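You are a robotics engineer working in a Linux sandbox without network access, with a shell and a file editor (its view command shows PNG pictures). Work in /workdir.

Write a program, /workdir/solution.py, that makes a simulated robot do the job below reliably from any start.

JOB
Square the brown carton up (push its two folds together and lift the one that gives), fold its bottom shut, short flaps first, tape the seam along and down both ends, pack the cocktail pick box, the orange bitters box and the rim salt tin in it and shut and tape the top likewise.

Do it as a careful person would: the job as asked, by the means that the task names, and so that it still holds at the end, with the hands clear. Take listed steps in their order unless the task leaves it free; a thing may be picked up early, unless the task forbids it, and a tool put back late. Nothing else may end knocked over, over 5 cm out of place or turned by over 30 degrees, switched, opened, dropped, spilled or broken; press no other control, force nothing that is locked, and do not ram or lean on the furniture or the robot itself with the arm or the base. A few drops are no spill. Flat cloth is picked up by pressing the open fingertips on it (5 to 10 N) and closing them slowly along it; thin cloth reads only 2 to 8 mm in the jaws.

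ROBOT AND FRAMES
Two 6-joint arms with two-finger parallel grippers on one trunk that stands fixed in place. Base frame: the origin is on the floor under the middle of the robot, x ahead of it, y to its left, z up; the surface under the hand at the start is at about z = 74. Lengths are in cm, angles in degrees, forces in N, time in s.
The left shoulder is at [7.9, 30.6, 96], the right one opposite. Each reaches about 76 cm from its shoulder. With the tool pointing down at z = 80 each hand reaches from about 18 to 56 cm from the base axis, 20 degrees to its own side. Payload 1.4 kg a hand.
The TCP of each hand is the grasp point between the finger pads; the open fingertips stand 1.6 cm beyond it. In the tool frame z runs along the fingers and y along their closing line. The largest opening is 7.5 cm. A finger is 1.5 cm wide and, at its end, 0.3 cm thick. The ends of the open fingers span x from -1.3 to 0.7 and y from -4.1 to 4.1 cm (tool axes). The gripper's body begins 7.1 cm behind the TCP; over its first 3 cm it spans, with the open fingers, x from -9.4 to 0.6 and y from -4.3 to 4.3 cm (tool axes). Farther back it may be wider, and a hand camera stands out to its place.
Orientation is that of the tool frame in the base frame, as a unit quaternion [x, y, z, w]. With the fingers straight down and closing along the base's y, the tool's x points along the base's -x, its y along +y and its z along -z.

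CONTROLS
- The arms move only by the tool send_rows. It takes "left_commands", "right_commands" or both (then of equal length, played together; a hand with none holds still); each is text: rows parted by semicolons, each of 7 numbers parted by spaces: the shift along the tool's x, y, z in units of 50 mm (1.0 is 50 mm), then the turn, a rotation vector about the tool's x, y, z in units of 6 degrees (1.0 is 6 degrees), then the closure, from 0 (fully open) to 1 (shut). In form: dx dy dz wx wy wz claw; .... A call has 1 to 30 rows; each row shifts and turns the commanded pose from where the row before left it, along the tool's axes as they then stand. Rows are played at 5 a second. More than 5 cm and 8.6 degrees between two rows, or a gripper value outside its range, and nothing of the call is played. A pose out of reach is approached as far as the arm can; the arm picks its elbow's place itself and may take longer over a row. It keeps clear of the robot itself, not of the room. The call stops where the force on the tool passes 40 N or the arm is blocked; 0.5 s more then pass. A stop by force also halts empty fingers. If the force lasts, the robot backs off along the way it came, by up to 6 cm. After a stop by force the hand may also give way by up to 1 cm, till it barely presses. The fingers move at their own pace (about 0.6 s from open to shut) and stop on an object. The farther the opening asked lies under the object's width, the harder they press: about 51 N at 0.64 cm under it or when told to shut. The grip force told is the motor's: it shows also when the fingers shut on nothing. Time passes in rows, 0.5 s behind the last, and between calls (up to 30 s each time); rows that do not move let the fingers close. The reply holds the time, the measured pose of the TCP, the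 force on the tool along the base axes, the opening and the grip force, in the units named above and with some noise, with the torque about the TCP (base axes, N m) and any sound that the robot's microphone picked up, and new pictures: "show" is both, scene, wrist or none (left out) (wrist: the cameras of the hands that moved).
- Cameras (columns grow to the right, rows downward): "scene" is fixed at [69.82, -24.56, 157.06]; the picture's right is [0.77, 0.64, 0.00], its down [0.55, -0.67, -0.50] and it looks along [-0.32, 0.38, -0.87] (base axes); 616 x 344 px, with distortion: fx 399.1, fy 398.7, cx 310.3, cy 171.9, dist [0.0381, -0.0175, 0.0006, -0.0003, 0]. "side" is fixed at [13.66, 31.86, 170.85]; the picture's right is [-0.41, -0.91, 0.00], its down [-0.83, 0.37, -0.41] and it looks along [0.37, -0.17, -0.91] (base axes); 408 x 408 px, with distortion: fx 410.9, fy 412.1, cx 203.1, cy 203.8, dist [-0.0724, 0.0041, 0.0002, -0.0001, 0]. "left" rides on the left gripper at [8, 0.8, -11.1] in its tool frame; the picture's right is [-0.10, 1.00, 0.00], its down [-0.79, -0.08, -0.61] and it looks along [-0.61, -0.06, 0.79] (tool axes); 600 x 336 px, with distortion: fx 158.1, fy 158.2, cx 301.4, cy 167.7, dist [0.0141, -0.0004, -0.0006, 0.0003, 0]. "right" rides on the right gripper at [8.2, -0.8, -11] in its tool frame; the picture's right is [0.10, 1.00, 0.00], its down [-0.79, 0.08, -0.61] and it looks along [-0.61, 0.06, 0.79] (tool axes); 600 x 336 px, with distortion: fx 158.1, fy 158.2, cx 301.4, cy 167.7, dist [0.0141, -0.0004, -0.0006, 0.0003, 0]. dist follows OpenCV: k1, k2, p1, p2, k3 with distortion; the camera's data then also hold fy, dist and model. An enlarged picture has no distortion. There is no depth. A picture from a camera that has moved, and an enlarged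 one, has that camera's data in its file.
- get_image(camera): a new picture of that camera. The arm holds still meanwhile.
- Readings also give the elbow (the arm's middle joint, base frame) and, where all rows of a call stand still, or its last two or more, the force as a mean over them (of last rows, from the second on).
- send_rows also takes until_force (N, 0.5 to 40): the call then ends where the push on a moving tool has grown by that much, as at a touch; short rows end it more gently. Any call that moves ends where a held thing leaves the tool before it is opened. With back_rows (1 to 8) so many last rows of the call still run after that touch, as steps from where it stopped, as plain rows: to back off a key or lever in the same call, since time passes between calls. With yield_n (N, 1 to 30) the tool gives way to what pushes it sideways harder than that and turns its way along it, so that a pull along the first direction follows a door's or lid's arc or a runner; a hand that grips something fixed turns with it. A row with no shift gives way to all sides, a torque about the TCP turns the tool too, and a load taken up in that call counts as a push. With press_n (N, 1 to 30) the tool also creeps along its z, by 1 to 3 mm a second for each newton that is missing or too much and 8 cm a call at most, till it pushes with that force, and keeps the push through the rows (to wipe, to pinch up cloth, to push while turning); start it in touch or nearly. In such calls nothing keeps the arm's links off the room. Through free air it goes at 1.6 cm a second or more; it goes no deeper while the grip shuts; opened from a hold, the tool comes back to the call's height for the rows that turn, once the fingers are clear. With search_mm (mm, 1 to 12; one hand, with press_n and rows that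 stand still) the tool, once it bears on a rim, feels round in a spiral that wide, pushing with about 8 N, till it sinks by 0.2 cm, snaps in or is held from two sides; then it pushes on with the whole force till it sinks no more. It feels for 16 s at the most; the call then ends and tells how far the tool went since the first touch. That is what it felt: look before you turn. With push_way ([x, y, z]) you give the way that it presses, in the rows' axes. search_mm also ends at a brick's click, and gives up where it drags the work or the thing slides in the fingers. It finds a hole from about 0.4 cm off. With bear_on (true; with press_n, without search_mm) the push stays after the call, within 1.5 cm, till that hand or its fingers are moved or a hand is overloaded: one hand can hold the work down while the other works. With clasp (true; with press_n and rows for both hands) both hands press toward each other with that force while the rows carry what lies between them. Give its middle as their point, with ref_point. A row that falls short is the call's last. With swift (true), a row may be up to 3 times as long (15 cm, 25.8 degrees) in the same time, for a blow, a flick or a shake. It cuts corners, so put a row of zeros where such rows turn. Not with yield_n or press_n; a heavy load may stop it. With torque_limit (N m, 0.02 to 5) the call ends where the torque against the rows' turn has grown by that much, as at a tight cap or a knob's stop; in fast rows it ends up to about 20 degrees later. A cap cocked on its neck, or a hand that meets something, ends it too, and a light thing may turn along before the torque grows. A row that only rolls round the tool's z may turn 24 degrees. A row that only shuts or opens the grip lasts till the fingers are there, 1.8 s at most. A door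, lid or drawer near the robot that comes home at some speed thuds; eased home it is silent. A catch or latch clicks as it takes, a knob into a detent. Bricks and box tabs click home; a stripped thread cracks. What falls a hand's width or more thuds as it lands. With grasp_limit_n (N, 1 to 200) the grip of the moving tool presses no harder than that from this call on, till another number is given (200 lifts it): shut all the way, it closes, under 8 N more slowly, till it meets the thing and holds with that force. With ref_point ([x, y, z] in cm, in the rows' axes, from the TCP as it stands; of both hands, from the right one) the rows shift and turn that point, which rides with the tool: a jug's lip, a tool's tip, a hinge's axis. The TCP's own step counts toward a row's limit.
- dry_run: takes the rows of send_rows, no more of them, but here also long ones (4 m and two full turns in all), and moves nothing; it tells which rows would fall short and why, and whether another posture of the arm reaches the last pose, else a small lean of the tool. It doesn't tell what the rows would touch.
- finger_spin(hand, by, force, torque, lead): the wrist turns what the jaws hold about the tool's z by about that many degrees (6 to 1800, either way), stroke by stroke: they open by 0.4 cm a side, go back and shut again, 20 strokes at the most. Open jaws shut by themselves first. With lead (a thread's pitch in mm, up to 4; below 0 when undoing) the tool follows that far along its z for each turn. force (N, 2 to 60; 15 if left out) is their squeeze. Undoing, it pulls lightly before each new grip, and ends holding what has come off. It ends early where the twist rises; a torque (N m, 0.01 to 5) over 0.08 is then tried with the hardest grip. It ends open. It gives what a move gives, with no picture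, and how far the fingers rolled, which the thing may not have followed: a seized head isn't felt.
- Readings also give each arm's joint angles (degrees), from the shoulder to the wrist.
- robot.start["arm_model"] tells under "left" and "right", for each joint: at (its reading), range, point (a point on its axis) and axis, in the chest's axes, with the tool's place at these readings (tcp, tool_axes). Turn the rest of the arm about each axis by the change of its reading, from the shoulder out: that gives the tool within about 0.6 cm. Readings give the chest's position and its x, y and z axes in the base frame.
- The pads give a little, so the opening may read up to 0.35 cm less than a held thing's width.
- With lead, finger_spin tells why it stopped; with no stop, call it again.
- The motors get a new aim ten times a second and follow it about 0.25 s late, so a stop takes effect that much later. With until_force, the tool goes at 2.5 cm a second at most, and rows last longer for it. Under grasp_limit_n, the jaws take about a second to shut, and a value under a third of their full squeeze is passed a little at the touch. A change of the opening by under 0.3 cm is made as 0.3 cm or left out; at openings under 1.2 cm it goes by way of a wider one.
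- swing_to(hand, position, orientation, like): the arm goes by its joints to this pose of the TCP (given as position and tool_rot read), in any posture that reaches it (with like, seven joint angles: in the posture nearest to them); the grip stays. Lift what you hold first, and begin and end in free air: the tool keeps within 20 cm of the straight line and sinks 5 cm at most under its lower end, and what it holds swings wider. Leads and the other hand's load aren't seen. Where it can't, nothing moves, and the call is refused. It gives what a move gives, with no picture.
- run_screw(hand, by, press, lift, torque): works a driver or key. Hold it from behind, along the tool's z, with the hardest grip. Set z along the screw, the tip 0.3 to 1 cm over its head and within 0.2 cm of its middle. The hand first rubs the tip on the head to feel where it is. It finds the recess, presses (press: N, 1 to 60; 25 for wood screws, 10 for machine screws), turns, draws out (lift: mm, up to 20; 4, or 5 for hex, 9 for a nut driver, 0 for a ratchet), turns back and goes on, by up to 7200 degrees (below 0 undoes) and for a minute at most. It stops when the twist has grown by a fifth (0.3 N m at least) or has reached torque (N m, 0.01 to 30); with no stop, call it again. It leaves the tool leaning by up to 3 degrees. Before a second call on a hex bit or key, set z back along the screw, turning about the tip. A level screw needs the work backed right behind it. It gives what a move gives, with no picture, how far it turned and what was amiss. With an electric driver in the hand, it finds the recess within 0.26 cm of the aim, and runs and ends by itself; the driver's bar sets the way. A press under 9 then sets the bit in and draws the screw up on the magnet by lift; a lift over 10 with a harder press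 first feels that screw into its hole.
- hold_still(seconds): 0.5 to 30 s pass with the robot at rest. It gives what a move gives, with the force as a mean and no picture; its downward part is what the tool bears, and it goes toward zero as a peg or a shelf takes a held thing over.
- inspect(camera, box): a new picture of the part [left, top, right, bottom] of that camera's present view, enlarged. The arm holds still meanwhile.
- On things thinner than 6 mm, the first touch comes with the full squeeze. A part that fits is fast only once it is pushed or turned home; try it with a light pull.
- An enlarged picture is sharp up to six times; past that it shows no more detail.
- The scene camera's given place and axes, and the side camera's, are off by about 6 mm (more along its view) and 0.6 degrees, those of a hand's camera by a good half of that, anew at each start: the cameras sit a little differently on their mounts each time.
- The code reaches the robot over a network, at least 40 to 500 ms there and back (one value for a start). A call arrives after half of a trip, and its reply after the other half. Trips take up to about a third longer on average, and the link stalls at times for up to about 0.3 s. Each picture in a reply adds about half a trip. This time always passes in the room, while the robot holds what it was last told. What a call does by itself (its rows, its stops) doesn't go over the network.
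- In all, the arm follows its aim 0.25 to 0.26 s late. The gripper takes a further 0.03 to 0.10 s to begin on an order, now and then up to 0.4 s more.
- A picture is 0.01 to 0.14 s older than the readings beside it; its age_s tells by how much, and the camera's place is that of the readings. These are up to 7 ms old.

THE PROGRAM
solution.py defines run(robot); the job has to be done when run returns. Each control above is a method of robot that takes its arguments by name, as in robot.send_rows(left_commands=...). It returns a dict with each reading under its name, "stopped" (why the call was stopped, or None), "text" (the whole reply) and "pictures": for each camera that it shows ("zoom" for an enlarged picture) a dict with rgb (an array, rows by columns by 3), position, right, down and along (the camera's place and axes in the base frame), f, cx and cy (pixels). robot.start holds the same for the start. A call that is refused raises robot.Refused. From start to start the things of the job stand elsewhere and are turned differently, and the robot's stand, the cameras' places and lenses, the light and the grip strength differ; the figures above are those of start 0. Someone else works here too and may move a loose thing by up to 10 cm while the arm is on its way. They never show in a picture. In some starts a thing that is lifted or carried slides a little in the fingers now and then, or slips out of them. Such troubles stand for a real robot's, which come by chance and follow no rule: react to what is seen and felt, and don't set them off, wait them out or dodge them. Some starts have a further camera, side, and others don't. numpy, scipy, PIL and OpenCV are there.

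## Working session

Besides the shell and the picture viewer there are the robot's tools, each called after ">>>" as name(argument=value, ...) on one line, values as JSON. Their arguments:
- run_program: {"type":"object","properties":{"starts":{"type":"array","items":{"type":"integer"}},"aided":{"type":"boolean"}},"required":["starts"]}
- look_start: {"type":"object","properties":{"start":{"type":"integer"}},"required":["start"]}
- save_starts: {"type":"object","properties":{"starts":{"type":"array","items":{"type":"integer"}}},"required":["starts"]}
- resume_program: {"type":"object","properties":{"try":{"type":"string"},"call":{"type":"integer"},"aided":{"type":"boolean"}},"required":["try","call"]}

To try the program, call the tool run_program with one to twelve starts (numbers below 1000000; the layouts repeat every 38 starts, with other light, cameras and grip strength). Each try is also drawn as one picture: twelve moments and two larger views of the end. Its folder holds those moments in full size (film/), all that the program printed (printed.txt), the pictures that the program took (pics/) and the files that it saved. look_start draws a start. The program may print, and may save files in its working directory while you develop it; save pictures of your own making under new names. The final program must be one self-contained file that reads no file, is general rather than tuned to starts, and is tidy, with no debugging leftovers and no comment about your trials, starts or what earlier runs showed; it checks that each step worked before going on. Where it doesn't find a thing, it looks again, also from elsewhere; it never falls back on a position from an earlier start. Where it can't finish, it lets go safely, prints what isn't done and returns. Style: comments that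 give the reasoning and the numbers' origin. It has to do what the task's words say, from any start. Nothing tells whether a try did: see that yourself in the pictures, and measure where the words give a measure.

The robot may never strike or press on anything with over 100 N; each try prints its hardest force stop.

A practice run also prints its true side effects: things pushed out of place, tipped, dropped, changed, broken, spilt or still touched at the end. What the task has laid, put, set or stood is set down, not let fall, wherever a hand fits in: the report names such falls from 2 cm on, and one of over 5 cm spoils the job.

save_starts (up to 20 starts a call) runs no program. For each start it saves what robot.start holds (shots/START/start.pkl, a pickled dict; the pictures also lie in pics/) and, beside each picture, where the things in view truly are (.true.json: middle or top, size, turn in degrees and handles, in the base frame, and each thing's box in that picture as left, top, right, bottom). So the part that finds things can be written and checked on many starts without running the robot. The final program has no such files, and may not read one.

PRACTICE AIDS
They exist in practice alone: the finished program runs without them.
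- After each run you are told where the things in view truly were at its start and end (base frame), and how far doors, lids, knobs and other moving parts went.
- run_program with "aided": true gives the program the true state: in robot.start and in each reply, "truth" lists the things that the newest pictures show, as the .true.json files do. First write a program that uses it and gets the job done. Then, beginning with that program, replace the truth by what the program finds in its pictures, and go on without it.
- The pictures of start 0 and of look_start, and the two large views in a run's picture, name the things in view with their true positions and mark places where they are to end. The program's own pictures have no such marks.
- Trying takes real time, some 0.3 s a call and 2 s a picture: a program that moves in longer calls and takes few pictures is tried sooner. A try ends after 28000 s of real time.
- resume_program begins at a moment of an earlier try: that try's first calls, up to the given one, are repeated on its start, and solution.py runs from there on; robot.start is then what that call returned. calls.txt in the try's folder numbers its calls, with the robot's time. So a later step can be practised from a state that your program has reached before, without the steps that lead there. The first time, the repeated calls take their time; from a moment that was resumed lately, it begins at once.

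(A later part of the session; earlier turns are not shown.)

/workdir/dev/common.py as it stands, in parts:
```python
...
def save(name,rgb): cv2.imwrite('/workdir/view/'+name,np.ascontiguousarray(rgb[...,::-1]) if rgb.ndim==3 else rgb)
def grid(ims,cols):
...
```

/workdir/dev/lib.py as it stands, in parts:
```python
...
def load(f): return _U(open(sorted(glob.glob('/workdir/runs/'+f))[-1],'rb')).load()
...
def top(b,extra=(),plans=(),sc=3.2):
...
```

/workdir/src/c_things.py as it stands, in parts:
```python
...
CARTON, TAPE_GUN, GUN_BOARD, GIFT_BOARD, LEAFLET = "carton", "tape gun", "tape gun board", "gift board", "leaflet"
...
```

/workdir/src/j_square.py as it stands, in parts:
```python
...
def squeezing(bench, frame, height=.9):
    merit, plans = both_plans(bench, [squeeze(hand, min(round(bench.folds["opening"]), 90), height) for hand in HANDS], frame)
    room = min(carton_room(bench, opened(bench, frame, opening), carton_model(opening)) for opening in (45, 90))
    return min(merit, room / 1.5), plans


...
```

```bash
cd /workdir/dev; for a in "4 80 92" "5 96 106" "15 96 106" "11 76 81" "1 88 99"; do set -- $a; echo $1; ./X 071_start$1 $2 $3 | cut -c1-120; done
```

```text
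4
80 l [ 1.4 14.6  0.5] r [ 1.2 15.2  0.4] D 34.14 z 74.5 83.1 raised 90 W34 F0,5,1 F2,-5,0
81 l [ 1.4 15.1  0.5] r [ 1.6 15.4  0.1] D 22.00 z 78.7 89.7 raised 90 W108 F0,0,-2 F0,-1,0
82 l [ 1.6 14.9  0.7] r [ 2.1 15.4  0.2] D 14.56 z 88.7 89.8 raised 88 W135 F0,13,-3 F-1,-14,2
83 l [ 1.8 14.9  0.6] r [ 1.9 15.5  0.2] D 14.64 z 88.7 89.9 raised 90 W135 F4,9,0 F0,-9,0
84 l [ 7.7 14.7  0.8] r [ 6.7 15.5  0.8] D 14.12 z 95.9 96.7 raised 16 W135 F1,7,1 F-3,-7,0
85 l [ 7.6 14.7  0.7] r [ 6.6 15.5  0.6] D 13.98 z 96.8 96.8 raised 16 W135 F-1,6,0 F0,-6,0
86 l [ 6.3 14.5  1. ] r [ 6.6 15.3  1. ] D 13.81 z 92.9 93.2 raised 0 W135 F-2,7,0 F-4,-8,0
87 l [ 5.5 14.5  0.9] r [ 6.5 15.2  0.9] D 13.82 z 92.1 93.1 raised 0 W135 F0,7,2 F-2,-10,6
88 l [ 5.5 14.4  0.8] r [ 6.4 15.3  0.9] D 13.76 z 92.1 93.0 raised 0 W135 F2,11,6 F-3,-12,8
89 l [ 5.5 14.4  0.9] r [ 6.4 15.3  0.9] D 13.69 z 92.1 93.0 raised 0 W135 F4,13,9 F-2,-14,9
90 l [ 3.6 16.3 -0.6] r [ 4.4 18.6  7.8] D 22.31 z 90.2 91.0 raised 0 W98 F1,0,-1 F-1,1,0
91 l [ 3.5 21.1 -2.1] r [ 4.4 23.6  6.5] D 31.99 z 90.1 91.0 raised 0 W98 F0,0,0 F-3,1,0
5
96 l [ 2.6 15.   0.7] r [ 2.7 15.4  0.6] D 14.32 z 88.8 89.9 raised 88 W135 F-1,13,-3 F2,-12,1
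97 l [ 2.6 15.   0.5] r [ 2.8 15.6  0.2] D 14.64 z 89.1 89.8 raised 90 W135 F-2,10,1 F1,-9,2
98 l [ 3.8 15.1  0.6] r [ 4.  15.   0.5] D 14.63 z 96.0 96.2 raised 48 W135 F-3,10,-1 F0,-11,0
99 l [ 4.6 15.2  0.6] r [ 4.5 15.   0.5] D 14.62 z 96.3 96.6 raised 34 W135 F-3,9,-1 F-1,-11,0
100 l [ 6.1 15.3  0.9] r [ 5.4 14.5  0.7] D 14.04 z 92.7 92.8 raised 4 W135 F0,6,0 F-3,-7,0
101 l [ 5.9 15.2  0.9] r [ 5.3 14.5  0.7] D 14.03 z 92.4 92.2 raised 1 W135 F0,6,4 F-1,-8,1
102 l [ 5.8 15.3  0.9] r [ 5.3 14.4  0.7] D 13.95 z 92.4 91.9 raised 0 W135 F-2,8,5 F4,-8,3
103 l [ 5.7 15.2  0.9] r [ 5.3 14.4  0.7] D 13.90 z 92.3 91.9 raised 0 W135 F-2,11,9 F2,-12,7
104 l [ 3.8 15.3  0.3] r [ 3.8 14.9  0.1] D 23.77 z 90.4 90.4 raised 0 W100 F1,1,-1 F0,0,0
105 l [ 3.8 18.  -2.3] r [ 3.7 17.6 -2.6] D 31.54 z 90.4 90.3 raised 0 W99 F-1,-1,0 F-2,0,0
15
96 l [ 1.8 14.9  0.5] r [ 2.3 15.3  0.6] D 14.48 z 88.9 89.8 raised 88 W135 F-2,13,-3 F2,-13,2
97 l [ 2.  14.9  0.4] r [ 2.4 15.4  0.5] D 14.77 z 88.8 89.6 raised 90 W135 F-2,10,0 F0,-10,2
98 l [ 4.1 15.   0.3] r [ 3.4 15.2  0.6] D 14.78 z 95.9 96.1 raised 25 W135 F-2,8,-1 F0,-9,-1
99 l [ 8.3 14.7  0.6] r [ 6.9 15.3  0.8] D 14.21 z 96.6 96.9 raised 15 W135 F-3,7,0 F-2,-8,0
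100 l [ 6.  14.7  0.4] r [ 7.  15.3  0.8] D 14.11 z 92.6 93.6 raised 0 W135 F-3,8,0 F-2,-9,2
101 l [ 5.8 14.8  0.4] r [ 6.1 15.3  1. ] D 14.15 z 92.4 92.7 raised 0 W135 F-1,8,3 F0,-8,3
102 l [ 5.6 14.7  0.5] r [ 6.  15.3  1. ] D 14.14 z 92.2 92.6 raised 0 W135 F0,11,5 F1,-12,5
103 l [ 5.3 14.7  0.4] r [ 5.9 15.3  1. ] D 14.25 z 91.9 92.5 raised 0 W135 F0,14,7 F0,-13,7
104 l [ 3.7 18.2 -0.1] r [ 4.  20.3 13.2] D 22.80 z 90.3 90.6 raised 0 W97 F2,0,-1 F-3,1,0
105 l [ 3.6 22.9 -0.4] r [ 4.  24.9 13.2] D 31.73 z 90.2 90.6 raised 0 W97 F-1,-1,0 F-3,0,0
11
76 l [ 1.  16.1  0.5] r [ 1.4 16.4 -0.2] D 38.49 z 74.2 74.3 raised 90 W2 F-1,2,5 F0,0,3
77 l [ 1.1 16.1  0.6] r [ 1.4 16.3 -0.3] D 38.33 z 74.1 74.3 raised 90 W2 F-8,16,24 F0,-2,8
78 l [ 1.3 14.1  0.6] r [ 1.6 14.8  0.4] D 34.49 z 74.4 78.8 raised 90 W17 F-3,15,2 F3,-16,2
79 l [ 1.3 14.6  0.8] r [ 1.5 15.1  0.6] D 33.92 z 74.3 82.8 raised 90 W33 F-2,5,0 F2,-6,1
80 l [ 1.2 14.6  0.9] r [ 1.6 15.2  0.6] D 34.55 z 74.2 83.1 raised 89 W29 F-1,2,1 F0,-1,1
81 l [ 1.3 14.6  0.7] r [ 1.3 14.  10.3] D 35.66 z 75.3 84.9 raised 90 W5 F2,0,-2 F0,0,-1
1
88 l [ 7.  16.5 16.1] r [ 6.9 11.3 -0.8] D 12.71 z 93.6 93.5 raised 0 W95 F-2,-1,0 F-2,0,0
89 l [ 5.9 16.6 16.1] r [ 5.9 11.4 -1. ] D 13.00 z 92.5 92.5 raised 0 W95 F0,0,1 F0,0,1
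90 l [ 5.3 16.7 16.2] r [ 5.4 11.4 -1. ] D 13.02 z 91.9 92.0 raised 0 W95 F0,0,0 F0,0,1
91 l [ 4.8 16.7 16.2] r [ 4.8 11.4 -0.9] D 12.98 z 91.4 91.4 raised 0 W95 F0,0,0 F0,0,1
92 l [ 4.3 16.6 16.3] r [ 4.3 11.4 -0.8] D 12.95 z 90.9 90.9 raised 0 W95 F0,0,1 F0,0,0
93 l [ 3.6 16.5 16.2] r [ 3.7 11.4 -0.8] D 12.92 z 90.2 90.3 raised 0 W95 F0,0,1 F0,0,0
94 l [ 3.1 16.5 16.2] r [ 3.2 11.4 -0.8] D 12.90 z 89.7 89.8 raised 0 W95 F0,0,1 F-1,0,0
95 l [ 2.5 16.5 16.2] r [ 2.5 11.4 -0.8] D 12.93 z 89.1 89.1 raised 0 W94 F1,0,1 F-2,0,1
96 l [ 2.  16.6 16.2] r [ 2.1 11.5 -0.8] D 13.08 z 88.6 88.7 raised 0 W94 F0,0,1 F0,0,1
97 l [ 0.1 22.3 17.2] r [ 0.5 16.7  0.1] D 22.92 z 86.7 87.1 raised 0 W94 F0,0,-1 F-3,1,0
98 l [ 0.1 26.8 17.5] r [ 0.5 21.1  0.8] D 31.70 z 86.7 87.1 raised 0 W94 F0,0,0 F-3,1,0
```

```bash
cd /workdir/dev; ./C 071_start7 99 104 | cut -c1-110; ./C 071_start7 187 198| cut -c1-110; ./C 071_start18 91 96| cut -c1-110; python3 - <<'E'
from lib import *
ims=[]
for n in (7,18,10):
    b=load(f'071_start{n}/cp_s1_*.pkl');m,p=squeezing(b,b.poses[CARTON]);ims.append(top(b,plans=p,sc=3.6)[40:380,60:500])
save('p.png',grid(ims,3))
E
```

```text
100 32.8,16.2,74.7 F0,0,1 58.6,-13.7,76.4 F2,-2,16 C 41.5,7.6,74.2 y-50.0 t0 W2 
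101 32.7,16.2,74.4 F0,0,2 58.6,-13.7,76.4 F2,-1,15 C 41.5,7.6,74.2 y-50.0 t0 W2 
102 32.7,16.2,74.2 F0,0,1 58.6,-13.7,76.4 F2,-2,16 C 41.5,7.6,74.2 y-50.0 t0 W2 
103 32.7,16.2,74.1 F-1,2,7 58.6,-13.7,76.4 F2,-2,17 C 41.5,7.6,74.2 y-50.0 t0 W2 
104 39.0,12.1,79.1 F-1,0,-1 50.6,-8.2,81.8 F2,0,0 C 41.5,7.6,74.2 y-50.0 t0 W2 
187 32.9,16.4,74.2 F0,0,0 58.7,-13.8,74.7 F-1,-1,1 C 41.7,7.8,74.2 y-50.0 t0 W2 
188 32.9,16.4,74.1 F-2,2,6 58.7,-13.8,74.5 F0,0,1 C 41.7,7.8,74.2 y-50.0 t0 W2 
189 32.9,16.4,74.0 F-6,9,19 58.6,-13.8,74.2 F0,0,0 C 41.7,7.8,74.2 y-50.0 t0 W2 
190 32.9,16.4,74.0 F-6,8,19 58.6,-13.8,74.2 F-5,0,2 C 41.7,7.8,74.2 y-50.0 t0 W2 
191 32.9,16.4,74.0 F-6,9,18 58.6,-13.8,74.1 F-5,0,4 C 41.7,7.8,74.2 y-50.0 t0 W2 
192 32.9,16.4,74.0 F-6,9,18 58.5,-13.6,74.1 F0,-1,4 C 41.7,7.8,74.2 y-50.0 t0 W2 
193 34.7,15.2,74.4 F-12,16,2 56.2,-11.9,77.5 F14,-14,0 C 42.0,8.0,74.2 y-51.0 t0 W15 
194 34.5,15.1,74.2 F-6,5,3 55.7,-10.7,82.3 F6,-4,0 C 42.2,7.8,74.2 y-50.0 t0 W34 
195 36.4,13.7,80.4 F0,1,-2 46.3,-1.2,88.3 F2,1,0 C 41.7,8.5,80.3 y-57.0 t35 W36 
196 41.0,8.4,91.7 F0,1,-1 44.6,0.3,89.8 F-3,-1,0 C 41.0,9.4,81.0 y-58.0 t41 W27 
197 35.8,9.9,89.8 F0,-1,1 36.2,-3.6,89.5 F0,0,2 C 34.9,16.1,77.3 y-86.0 t17 W28 
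198 35.4,10.0,89.7 F0,0,0 35.2,-4.0,89.5 F0,0,1 C 34.6,16.3,77.1 y-87.0 t16 W28 
91 30.5,10.7,74.1 F-1,6,11 37.8,-27.6,74.4 F-4,-1,15 C 34.1,-0.6,74.2 y-79.0 t0 W2 
92 30.8,9.2,74.4 F-4,19,0 37.2,-25.6,78.9 F3,-18,0 C 34.2,-0.3,75.3 y-79.0 t6 W2 
93 30.7,9.5,74.2 F-2,11,7 37.8,-25.0,82.6 F3,-12,1 C 34.3,-0.1,76.4 y-78.0 t12 W2 
94 30.6,10.0,74.2 F0,3,0 37.5,-25.8,75.0 F2,-2,0 C 34.1,0.1,74.2 y-79.0 t0 W2 
95 30.7,10.8,76.7 F0,0,-1 37.8,-27.8,77.0 F0,0,-2 C 32.7,-2.1,74.7 y-75.0 t3 W3 
```

View /workdir/view/p.png

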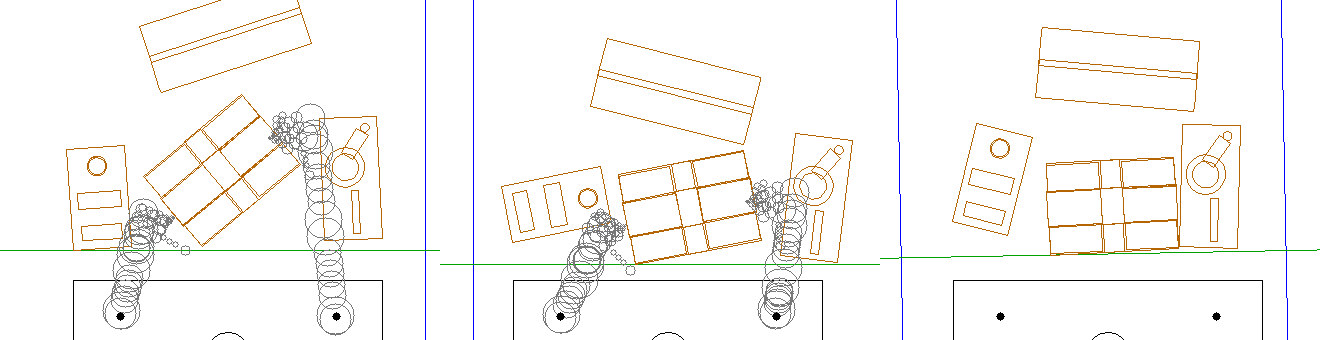

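```bash
cd /workdir; wc -l src/*.py; ls dev
```

```text
   126 src/a_geometry.py
   124 src/b_arms.py
   158 src/c_things.py
   224 src/d_seeing.py
    76 src/e_paths.py
   115 src/f_rig.py
   231 src/g_bench.py
   226 src/h_survey.py
   245 src/i_carton.py
   242 src/j_square.py
   160 src/k_fold.py
   174 src/l_handle.py
   142 src/m_tape.py
    86 src/n_pack.py
    42 src/z_job.py
  2371 total
B
C
F
G
L
R
S
W
X
a.py
b.py
b0.pkl
b1.pkl
b10.pkl
b11.pkl
b12.pkl
b13.pkl
b14.pkl
b15.pkl
b16.pkl
b17.pkl
b18.pkl
b2.pkl
b21.pkl
b22.pkl
b28.pkl
b3.pkl
b35.pkl
b4.pkl
b5.pkl
b6.pkl
b7.pkl
b8.pkl
b9.pkl
build.py
cal0.py
cal1.py
cal2.py
cal3.py
cal4.py
chk.py
col.py
common.py
e1.py
e10.py
e11.py
e12.py
e13.py
e14.py
e14h.txt
e15.py
e16.py
e2.py
e3.py
e4.py
e5.py
e6.py
e7.py
e8.py
e9.py
e_.py
e_tmp.py
ed.py
f0.txt
full.py
hook.py
keep.py
kin.py
lay.py
lib.py
ov.py
pics.py
rob.py
s1.py
s2.py
src_059
src_066
src_old
t0.py
t1.py
t10.py
t11.py
t12.py
t13.py
t14.py
t15.py
t16.py
t17.py
t18.py
t19.py
t2.py
t20.py
t21.py
t22.py
t23.py
t3.py
t30.py
t31.py
t32.py
t33.py
t34.py
t35.py
t36.py
t4.py
t5.py
t6.py
t7.py
t8.py
t9.py
w1.py
w10.py
w11.py
w2.py
w3.py
w4.py
w5.py
w6.py
w7.py
w8.py
w9.py
x1.py
y1.py
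y2.py
z1.py
z2.py
z3.py
```

```bash
cd /workdir; cat src/a_geometry.py src/b_arms.py src/c_things.py
```

```text
import contextlib
import copy
import functools
import itertools

import cv2
import numpy as np
from scipy.spatial.transform import Rotation

# ---------------------------------------------------------------- geometry
# Poses are 4 x 4 matrices (or stacks of them), in cm and degrees.

EX, EY, EZ = np.eye(3)
TABLE = 74.0
LEFT, RIGHT = HANDS = ("left", "right")
OTHER = {LEFT: RIGHT, RIGHT: LEFT}


def first(items):
    return items[0]


def vec(*a):
    return np.array(a, float)


def norm(v):
    return np.sqrt(dot(v, v))


def unit(v):
    return np.asarray(v) / (norm(v)[..., None] + 1e-12)


def dot(a, b):
    return np.einsum("...i,...i", a, b)


def sin(d):
    return np.sin(np.radians(d))


def cos(d):
    return np.cos(np.radians(d))


def angle(y, x):
    return np.degrees(np.arctan2(y, x))


def wrap(d):
    return (d + 180) % 360 - 180


def pose(p=(0, 0, 0), r=np.eye(3)):
    t = np.zeros(np.broadcast_shapes(np.shape(p)[:-1], np.shape(r)[:-2]) + (4, 4))
    t[..., :3, :3], t[..., :3, 3], t[..., 3, 3] = r, p, 1
    return t


def shift(x, y, z):
    return pose(np.stack(np.broadcast_arrays(x, y, z), -1))


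def spin(axis, degrees):
    i, j = (axis + 1) % 3, (axis + 2) % 3
    t = np.zeros(np.shape(degrees) + (4, 4))
    t[..., axis, axis] = t[..., 3, 3] = 1
    t[..., i, i] = t[..., j, j] = cos(degrees)
    t[..., j, i] = sin(degrees)
    t[..., i, j] = -t[..., j, i]
    return t


def rx(degrees):
    return spin(0, degrees)


def ry(degrees):
    return spin(1, degrees)


def rz(degrees):
    return spin(2, degrees)


def nudge(x):
    """The pose for a shift and a rotation vector."""
    return pose(x[:3], cv2.Rodrigues(np.radians(x[3:6]))[0])


def inv(t):
    r = np.swapaxes(t[..., :3, :3], -1, -2)
    return pose(-(r @ t[..., :3, 3:])[..., 0], r)


def at(t, p):
    """Point(s) p of frame(s) t."""
    p = np.asarray(p, float)
    if p.ndim == 1:
        return t[..., :3, :3] @ p + t[..., :3, 3]
    return p @ np.swapaxes(t[..., :3, :3], -1, -2) + t[..., None, :3, 3]


def place(t):
    return t[..., :3, 3]


def heading(t, axis=0):
    return angle(t[..., 1, axis], t[..., 0, axis])


def rotvec(t):
    return Rotation.from_matrix(t[..., :3, :3]).as_rotvec(degrees=True)


def between(a, b, count):
    """count evenly spaced poses after a, the last of them b."""
    s = np.linspace(0, 1, count + 1)[1:, None]
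    r = Rotation.from_rotvec(rotvec(inv(a) @ b) * s, degrees=True).as_matrix()
    return pose(place(a) + s * (place(b) - place(a)), a[:3, :3] @ r)


def choices(*ranges):
    """Every combination of the ranges' values, as one array per range."""
    return [g.ravel() for g in np.meshgrid(*[np.array(r, float) for r in ranges], indexing="ij")]


# ---------------------------------------------------------------- the arms
# Link lengths and ranges are those of robot.start["arm_model"]. The joints are: azimuth,
# shoulder, elbow, wrist pitch, wrist swing and roll. A posture q holds their true angles.

MOUNT = {LEFT: vec(6, 30, 96), RIGHT: vec(6, -30, 96)}
LOW = vec(-148, -88, 25, -88, -88, -118)
HIGH = vec(148, 118, 175, 88, 88, 118)
LINKS = [(shift(0, 0, 0), 2, 1), (shift(2, 0, 0), 1, 1), (shift(0, 0, 26.4), 1, 1),
         (shift(-6, 0, 24.5), 1, 1), (shift(0, 0, 7.4), 0, -1), (shift(0, 0, 0), 2, 1)]
TOOL = shift(4.4, 0, 16.63)
TIP, WIDE = vec(0, 0, 1.6), 7.5
WEIGHTS = [(1, (0, 0, 13), 12.7), (2, (-6, 0, 12), 9.8), (3, (-3, 0, 5), 7.8), (5, (0, 0, 6), 8.8)]
SOFTNESS = np.degrees(1 / vec(260, 260, 260, 12, 12, 10))  # degrees that a motor gives per N m

# What the motors' readings leave out, as usual value and spread: the joints' zeros, their
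# flex per N m, the arm's seat on the trunk and the camera's on the hand.
FAULTS, FAULT_SPREADS = np.array(
    [(0, 1), (0, 1), (0, 1), (0, 3), (0, 2), (0, 5)]
    + [(.03, .001), (.035, .03), (.02, .03), (.45, .25), (.9, .3), (.5, .001)]
    + [(0, .6), (0, .4), (-.35, .3), (0, .5), (-1.2, .5), (0, .001)]
    + [(0, .3)] * 3 + [(0, .35)] * 3).T


class Arm:
    """The kinematics of one arm with its faults; without them, as the robot believes it to be."""

    def __init__(self, hand, faults=0 * FAULTS):
        self.hand, self.faults = hand, faults
        self.zeros, self.flex, seat, camera = np.split(faults, (6, 12, 18))
        self.base, self.camera_seat = pose(MOUNT[hand]) @ nudge(seat), nudge(camera)

    def links(self, q):
        """The frames of the six links and the tool."""
        t, frames = self.base, []
        for i, (step, axis, sign) in enumerate(LINKS):
            t = t @ step @ spin(axis, sign * q[..., i])
            frames.append(t)
        return frames + [t @ TOOL]

    def tool(self, q):
        return self.links(q)[-1]

    def joints(self, t):
        """Closed-form inverse of tool. Beyond reach, the elbow leaves its range."""
        t = inv(self.base) @ t
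        x, z, wrist = t[..., :3, 0], t[..., :3, 2], at(t, -place(TOOL))
        azimuth = angle(wrist[..., 1], wrist[..., 0])
        out = np.stack([cos(azimuth), sin(azimuth), 0 * azimuth], -1)
        pitch = wrap(angle(dot(z, out), z[..., 2]) - 130) + 130
        swing = np.degrees(np.arcsin(np.clip(dot(z, np.cross(EZ, out)), -1, 1)))
        unrolled = cos(pitch)[..., None] * out - sin(pitch)[..., None] * EZ
        roll = angle(dot(np.cross(unrolled, x), z), dot(unrolled, x))
        r, h = dot(wrist, out) - 2 - 7.4 * sin(pitch), wrist[..., 2] - 7.4 * cos(pitch)
        upper, fore = 26.4, np.hypot(6, 24.5)
        c = (r * r + h * h - upper ** 2 - fore ** 2) / (2 * upper * fore)
        bend = np.degrees(np.arccos(np.clip(c, -1, 1)))
        shoulder = angle(r, h) - angle(fore * sin(bend), upper + fore * cos(bend))
        elbow = bend + angle(6, 24.5)
        return np.stack([azimuth, shoulder, elbow - 200 * np.maximum(c - 1, 0),
                         pitch - shoulder - elbow, swing, roll], -1)

    def leeway(self, q):
        """Degrees to the nearest end of a joint's range."""
        return np.minimum(q - self.zeros - LOW, HIGH + self.zeros - q).min(-1)

    def torques(self, q, loads):
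        """The joints' torques for exerting these (link, point on it, force) loads."""
        frames, torque = self.links(q), 0 * q
        axes = np.stack([sign * f[..., :3, axis] for f, (_, axis, sign) in zip(frames, LINKS)], -2)
        pivots = np.stack([place(f) for f in frames[:6]], -2)
        for link, point, force in loads:
            lever = at(frames[link], point)[..., None, :] - pivots
            torque = torque + dot(axes, np.cross(lever, force[..., None, :])) / 100 * (np.arange(6) <= link)
        return torque

    def misreading(self, q):
        """True angles less read ones, for an empty hand."""
        weights = [(link, point, weight * EZ) for link, point, weight in WEIGHTS]
        return self.zeros - self.flex * self.torques(q, weights)


def beads(a, b, count):
    return list(np.linspace(a, b, count))


# The arm as balls (x, y, z, radius) in the frames of its links, measured from pictures.
ARM_BALLS = [np.array(balls) for balls in (
    [(0, 0, -7, 3.8), (1, 0, -1, 4.8)],
    beads((0, 0, 6, 3.4), (0, 0, 21, 3.4), 5) + [(0, 0, 26.4, 4.8)],
    [(-4.5, 0, 3, 4.6)] + beads((-6, 0, 8, 3.3), (-6, 0, 20, 3.3), 4) + [(-6, 0, 24.5, 4.5)],
    [(-3.5, 0, 3.5, 3.6), (-6.8, 0, 7.4, 3.7)])]
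# In the tool's frame: the wrist, the gripper's body with its camera, and one finger from its
# tip to its heel, with y counted from its inner face.
WRIST = [(-4.4, 0, -16.6, 3.6), (-4.4, 0, -12.6, 3.6)]
PALM = ([(x, y, -8.4, 1.9) for x in (-7.8, -4.4, -1) for y in (-2.9, 0, 2.9)]
        + beads((1.5, 0, -11.5, 1), (5.5, 0, -11.5, 1), 3) + [(8.6, 0, -11.8, 1.5)])
FINGER = np.array([(0, .15, 1.2, .45), (-.3, .3, .2, .6), (-.3, .5, -1.2, .85), (-1.7, .5, -1, .8),
                   (-.5, .9, -3, 1.1), (-3.4, 1, -2.6, 1.2), (-.9, 1.4, -5.3, 1.5),
                   (-4.4, 1.4, -4.6, 1.6), (-6.4, 1.2, -3.9, 1.3), (-8.4, 1.2, -4.5, 1.3)])
PARTS = ARM_BALLS + [WRIST, PALM, FINGER, FINGER * (1, -1, 1, 1)]
PART_OF = np.repeat(range(len(PARTS)), [len(part) for part in PARTS])
RADII, HAND = np.concatenate(PARTS)[:, 3], np.concatenate(PARTS[4:])
NOTHING = np.zeros((0, 4))


def hand_balls(width):
    side = (1. * (PART_OF == 6) - (PART_OF == 7))[PART_OF >= 4]
    return HAND[:, :3] + np.multiply.outer(width, side)[..., None] / 2 * EY


class Body:
    """An arm with its jaws at some width and, as balls in the tool's frame, what it carries."""

    def __init__(self, arm, width=0., cargo=NOTHING):
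        self.arm, self.hand, self.cargo = arm, hand_balls(width), cargo[:, :3]
        self.radii = np.concatenate([RADII, cargo[:, 3]])
        self.part = np.concatenate([PART_OF, np.full(len(cargo), 8)])

    def balls(self, q):
        frames = self.arm.links(q)
        return np.concatenate([at(frame, balls[:, :3]) for frame, balls in zip(frames, ARM_BALLS)]
                              + [at(frames[6], self.hand), at(frames[6], self.cargo)], -2)


# ---------------------------------------------------------------- the things
# A model is a list of (shape, pose). Colours are chromaticities as View computes them.

CARD, TAPE, RED = (.11, .13), (.23, .21), (.48, .02)
ORANGE, BLUE, GREEN, PAINT = (.3, .21), (-.07, -.17), (-.18, .09), (-.03, -.11)


class Shape:
    """A box, or with round_=True an upright cylinder, given by its half sizes."""

    def __init__(self, half, colour=None, round_=False):
        self.half, self.colour, self.round = vec(*half), colour, round_
        if colour is None:
            return
        if round_:
            a = np.arange(0, 360, 15)
            ring = np.stack([cos(a), sin(a), 0 * a], 1) * self.half
        else:
            ring = np.array([(1, 1, 0), (-1, 1, 0), (-1, -1, 0), (1, -1, 0)]) * self.half
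        ahead, up = np.roll(ring, -1, 0), EZ * self.half
        sides = unit(np.cross(ahead - ring, EZ))
        samples = []
        for i, (a, b, side) in enumerate(zip(ring, ahead, sides)):
            for start, end, face in ((a + up, b + up, EZ), (a - up, b - up, -EZ),
                                     (a - up, a + up, sides[i - 1])):
                count = round(norm(end - start) / .75)
                samples += [(start + (end - start) * (k + .5) / count, unit(end - start), side, face)
                            for k in range(count)]
        # Points along the edges, the edge's direction there, and the normals of its two faces.
        self.points, self.ways, self.face_a, self.face_b = np.array(samples).transpose(1, 0, 2)

    def distance(self, p):
        """How far outside it the points are, which are given as three rows."""
        d = np.abs(p) - np.float32(self.half[:, None])
        if self.round:
            d = np.stack([np.sqrt(p[0] ** 2 + p[1] ** 2) - float(self.half[0]), d[2]])
        return np.sqrt((np.maximum(d, 0) ** 2).sum(0)) + np.minimum(d.max(0), 0)

    def hit(self, eye, rays):
        """How far along each ray it is entered (inf if missed)."""
        with np.errstate(divide="ignore", invalid="ignore"):
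            a, b = (-self.half - eye) / rays, (self.half - eye) / rays
            enter, leave = np.minimum(a, b), np.maximum(a, b)
            if self.round:
                square = dot(rays[:, :2], rays[:, :2])
                middle = -(rays[:, :2] @ eye[:2]) / square
                chord = np.sqrt(middle ** 2 - (eye[:2] @ eye[:2] - self.half[0] ** 2) / square)
                enter[:, 0], leave[:, 0] = middle - chord, middle + chord
            enter, leave = enter.max(1), leave.min(1)
            return np.where((enter < leave) & (enter > 0), enter, np.inf)


def moved(t, model):
    return [(shape, t @ local) for shape, local in model]


def gaps(points, model):
    """How far each point is from the model. Beyond 11 cm that does not matter."""
    rows = np.ascontiguousarray(points.reshape(-1, 3).T, np.float32)
    nearest = np.full(rows.shape[1], 99, np.float32)
    for begun in range(0, len(nearest), 8000):
        some, part = rows[:, begun:begun + 8000], nearest[begun:begun + 8000]
        middle, half = (some.max(1) + some.min(1)) / 2, np.ptp(some, 1) / 2
        for shape, t in model:
            t = np.float32(t)
            if (np.abs((middle - place(t)) @ t[:3, :3]) - half @ np.abs(t[:3, :3]) - shape.half).max() < 11:
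                np.minimum(part, shape.distance(t[:3, :3].T @ (some - t[:3, 3:])), out=part)
    return nearest.reshape(points.shape[:-1])


# The carton: 21 x 15 inside, card 0.35 thick. Its frame lies in its middle when it is square,
# x across, y along its length and z toward the end that is being shut. The four walls are
# numbered counter-clockwise from the one at -x, so that the even ones are the long ones.
THICK, FLAP = .35, 7.66
HINGE = (5.05, 4.66, 5.05, 4.66)
WALLS = [Shape((THICK / 2, w, h), CARD) for w, h in zip((10.5, 7.5) * 2, HINGE)]
FLAPS = [Shape((THICK / 2, w, FLAP / 2), CARD) for w in (10.25, 7.2) * 2]
OPEN, SHUT = (0, 0, 0, 0), (90, 90, 90, 90)


def ahead_of_middle(opening):
    """How far wall 0 is shifted along the carton when that is not square."""
    return 7.5 * cos(opening) * EY


def corners(opening):
    """The inner corners, when the fold between walls 0 and 3 has opened by that angle."""
    a, b, across = vec(-7.5, 10.5, 0), vec(-7.5, -10.5, 0), 15 * vec(sin(opening), -cos(opening), 0)
    return np.array([a, b, b + across, a + across]) + ahead_of_middle(opening)


def wall_frame(i, opening=90):
    """In the middle of wall i, with x pointing into the carton."""
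    ends = corners(opening)
    along = ends[(i + 1) % 4] - ends[i]
    return pose(ends[i] + along / 2) @ rz(angle(along[0], -along[1])) @ shift(-THICK / 2, 0, 0)


def flap_frame(i, fold, opening=90):
    """In the middle of upper flap i's hinge, with z toward its free edge."""
    return wall_frame(i, opening) @ shift(0, 0, HINGE[i]) @ ry(fold)


def carton_model(opening=90, upper=OPEN, lower=OPEN):
    """Four walls, four upper flaps, four lower flaps."""
    walls = [wall_frame(i, opening) for i in range(4)]
    model = list(zip(WALLS, walls))
    for sign, folds in ((1, upper), (-1, lower)):
        model += [(FLAPS[i], walls[i] @ pose(sign * HINGE[i] * EZ) @ ry(sign * folds[i]) @ pose(sign * FLAP / 2 * EZ))
                  for i in range(4)]
    return model


LYING = shift(0, 0, 7.5 + THICK) @ ry(-90)  # from the table under wall 0 to the carton's frame

# The tape gun as it lies on its side: x toward its nose, y toward the side of its blade.
ROLLER, ROLLER_RADIUS, HANDLE_Y = vec(14.05, -5.2, 0), 1.2, -1.7
GUN = [(Shape((6, 1.05, 1.4), RED), shift(-9.3, HANDLE_Y, 0)),
       (Shape((3.7, 3.7, .05), RED, True), shift(3.3, .75, 2.45)),
       (Shape((5.5, 5.5, 2.6), round_=True), shift(3.3, .75, -.25)),
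       (Shape((ROLLER_RADIUS, ROLLER_RADIUS, 2.7), round_=True), pose(ROLLER)),
       (Shape((4, 1.9, 2.7)), shift(9.7, -2.1, 0) @ rz(-35))]
CARTON, TAPE_GUN, GUN_BOARD, GIFT_BOARD, LEAFLET = "carton", "tape gun", "tape gun board", "gift board", "leaflet"
PICKS, BITTERS, SALT = GOODS = ("cocktail pick box", "orange bitters box", "rim salt tin")
BOARD = .9
MODELS = {
    TAPE_GUN: GUN,
    GUN_BOARD: [(Shape((17, 8, BOARD / 2), CARD), pose())],
    GIFT_BOARD: [(Shape((8, 14, BOARD / 2), CARD), pose())],
    LEAFLET: [(Shape((.5, 22, 14.1)), shift(9.65 + 4.4 * side, 0, 13.2) @ ry(-20 * side)) for side in (-1, 1)],
    PICKS: [(Shape((6, 2.25, 1.1), BLUE), pose())],
    BITTERS: [(Shape((5.5, 2, 2), ORANGE), pose())],
    SALT: [(Shape((2.7, 2.7, 1.85), round_=True), pose()), (Shape((2.72, 2.72, 1.35), GREEN, True), shift(0, 0, -.55)),
           (Shape((2.35, 2.35, .05), GREEN, True), shift(0, 0, 1.85))],
}
BALLS = {
    TAPE_GUN: np.array([(3.3 + 3 * cos(a), .75 + 3 * sin(a), -.2, 2.9) for a in range(0, 360, 45)]
                       + beads((-14, HANDLE_Y, 0, 1.7), (-4, HANDLE_Y, 0, 1.7), 4) + [(9.5, -2, 0, 2.7), (13, -4.3, 0, 2.5)]),
    PICKS: np.array([(x, y, 0, 1.3) for x in np.linspace(-4.8, 4.8, 5) for y in (-1.1, 1.1)]),
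    BITTERS: np.array(beads((-3.6, 0, 0, 2.2), (3.6, 0, 0, 2.2), 4)),
    SALT: np.array([(cos(a), sin(a), 0, 2) for a in range(0, 360, 90)]),
}
WIDTHS = {TAPE_GUN: 2.2, PICKS: 4.5, BITTERS: 4, SALT: 5.5}
RESTS = {TAPE_GUN: 2.9, PICKS: 1.1, BITTERS: 2, SALT: 1.9}  # height of a thing's middle over its base
TURNS = {TAPE_GUN: range(0, 360, 10), PICKS: range(0, 180, 12), BITTERS: range(0, 180, 12), SALT: [0]}
# The beam that carries the arms and the mast on it.
TRUNK = [(Shape((12, 43, 3)), shift(4, 0, 82.4)), (Shape((6, 6, 45), round_=True), shift(-4.5, 0, 130))]
SHOULDER = {hand: [(Shape((5.3, 5.3, 9), round_=True), pose(MOUNT[hand] - EZ))] for hand in HANDS}
TABLE_TOP = [(Shape((150, 150, 10)), shift(0, 0, TABLE - 10))]
CEILING = [(Shape((150, 150, 10)), shift(0, 0, 150))]  # lamps hang above 140 cm
FLAT = moved(LYING, carton_model(2))


def beyond(direction, distance):
    """All that lies farther than the distance in that direction, as a part of a model."""
    return Shape((50, 200, 100)), rz(direction) @ shift(distance + 50, 0, 100)
```

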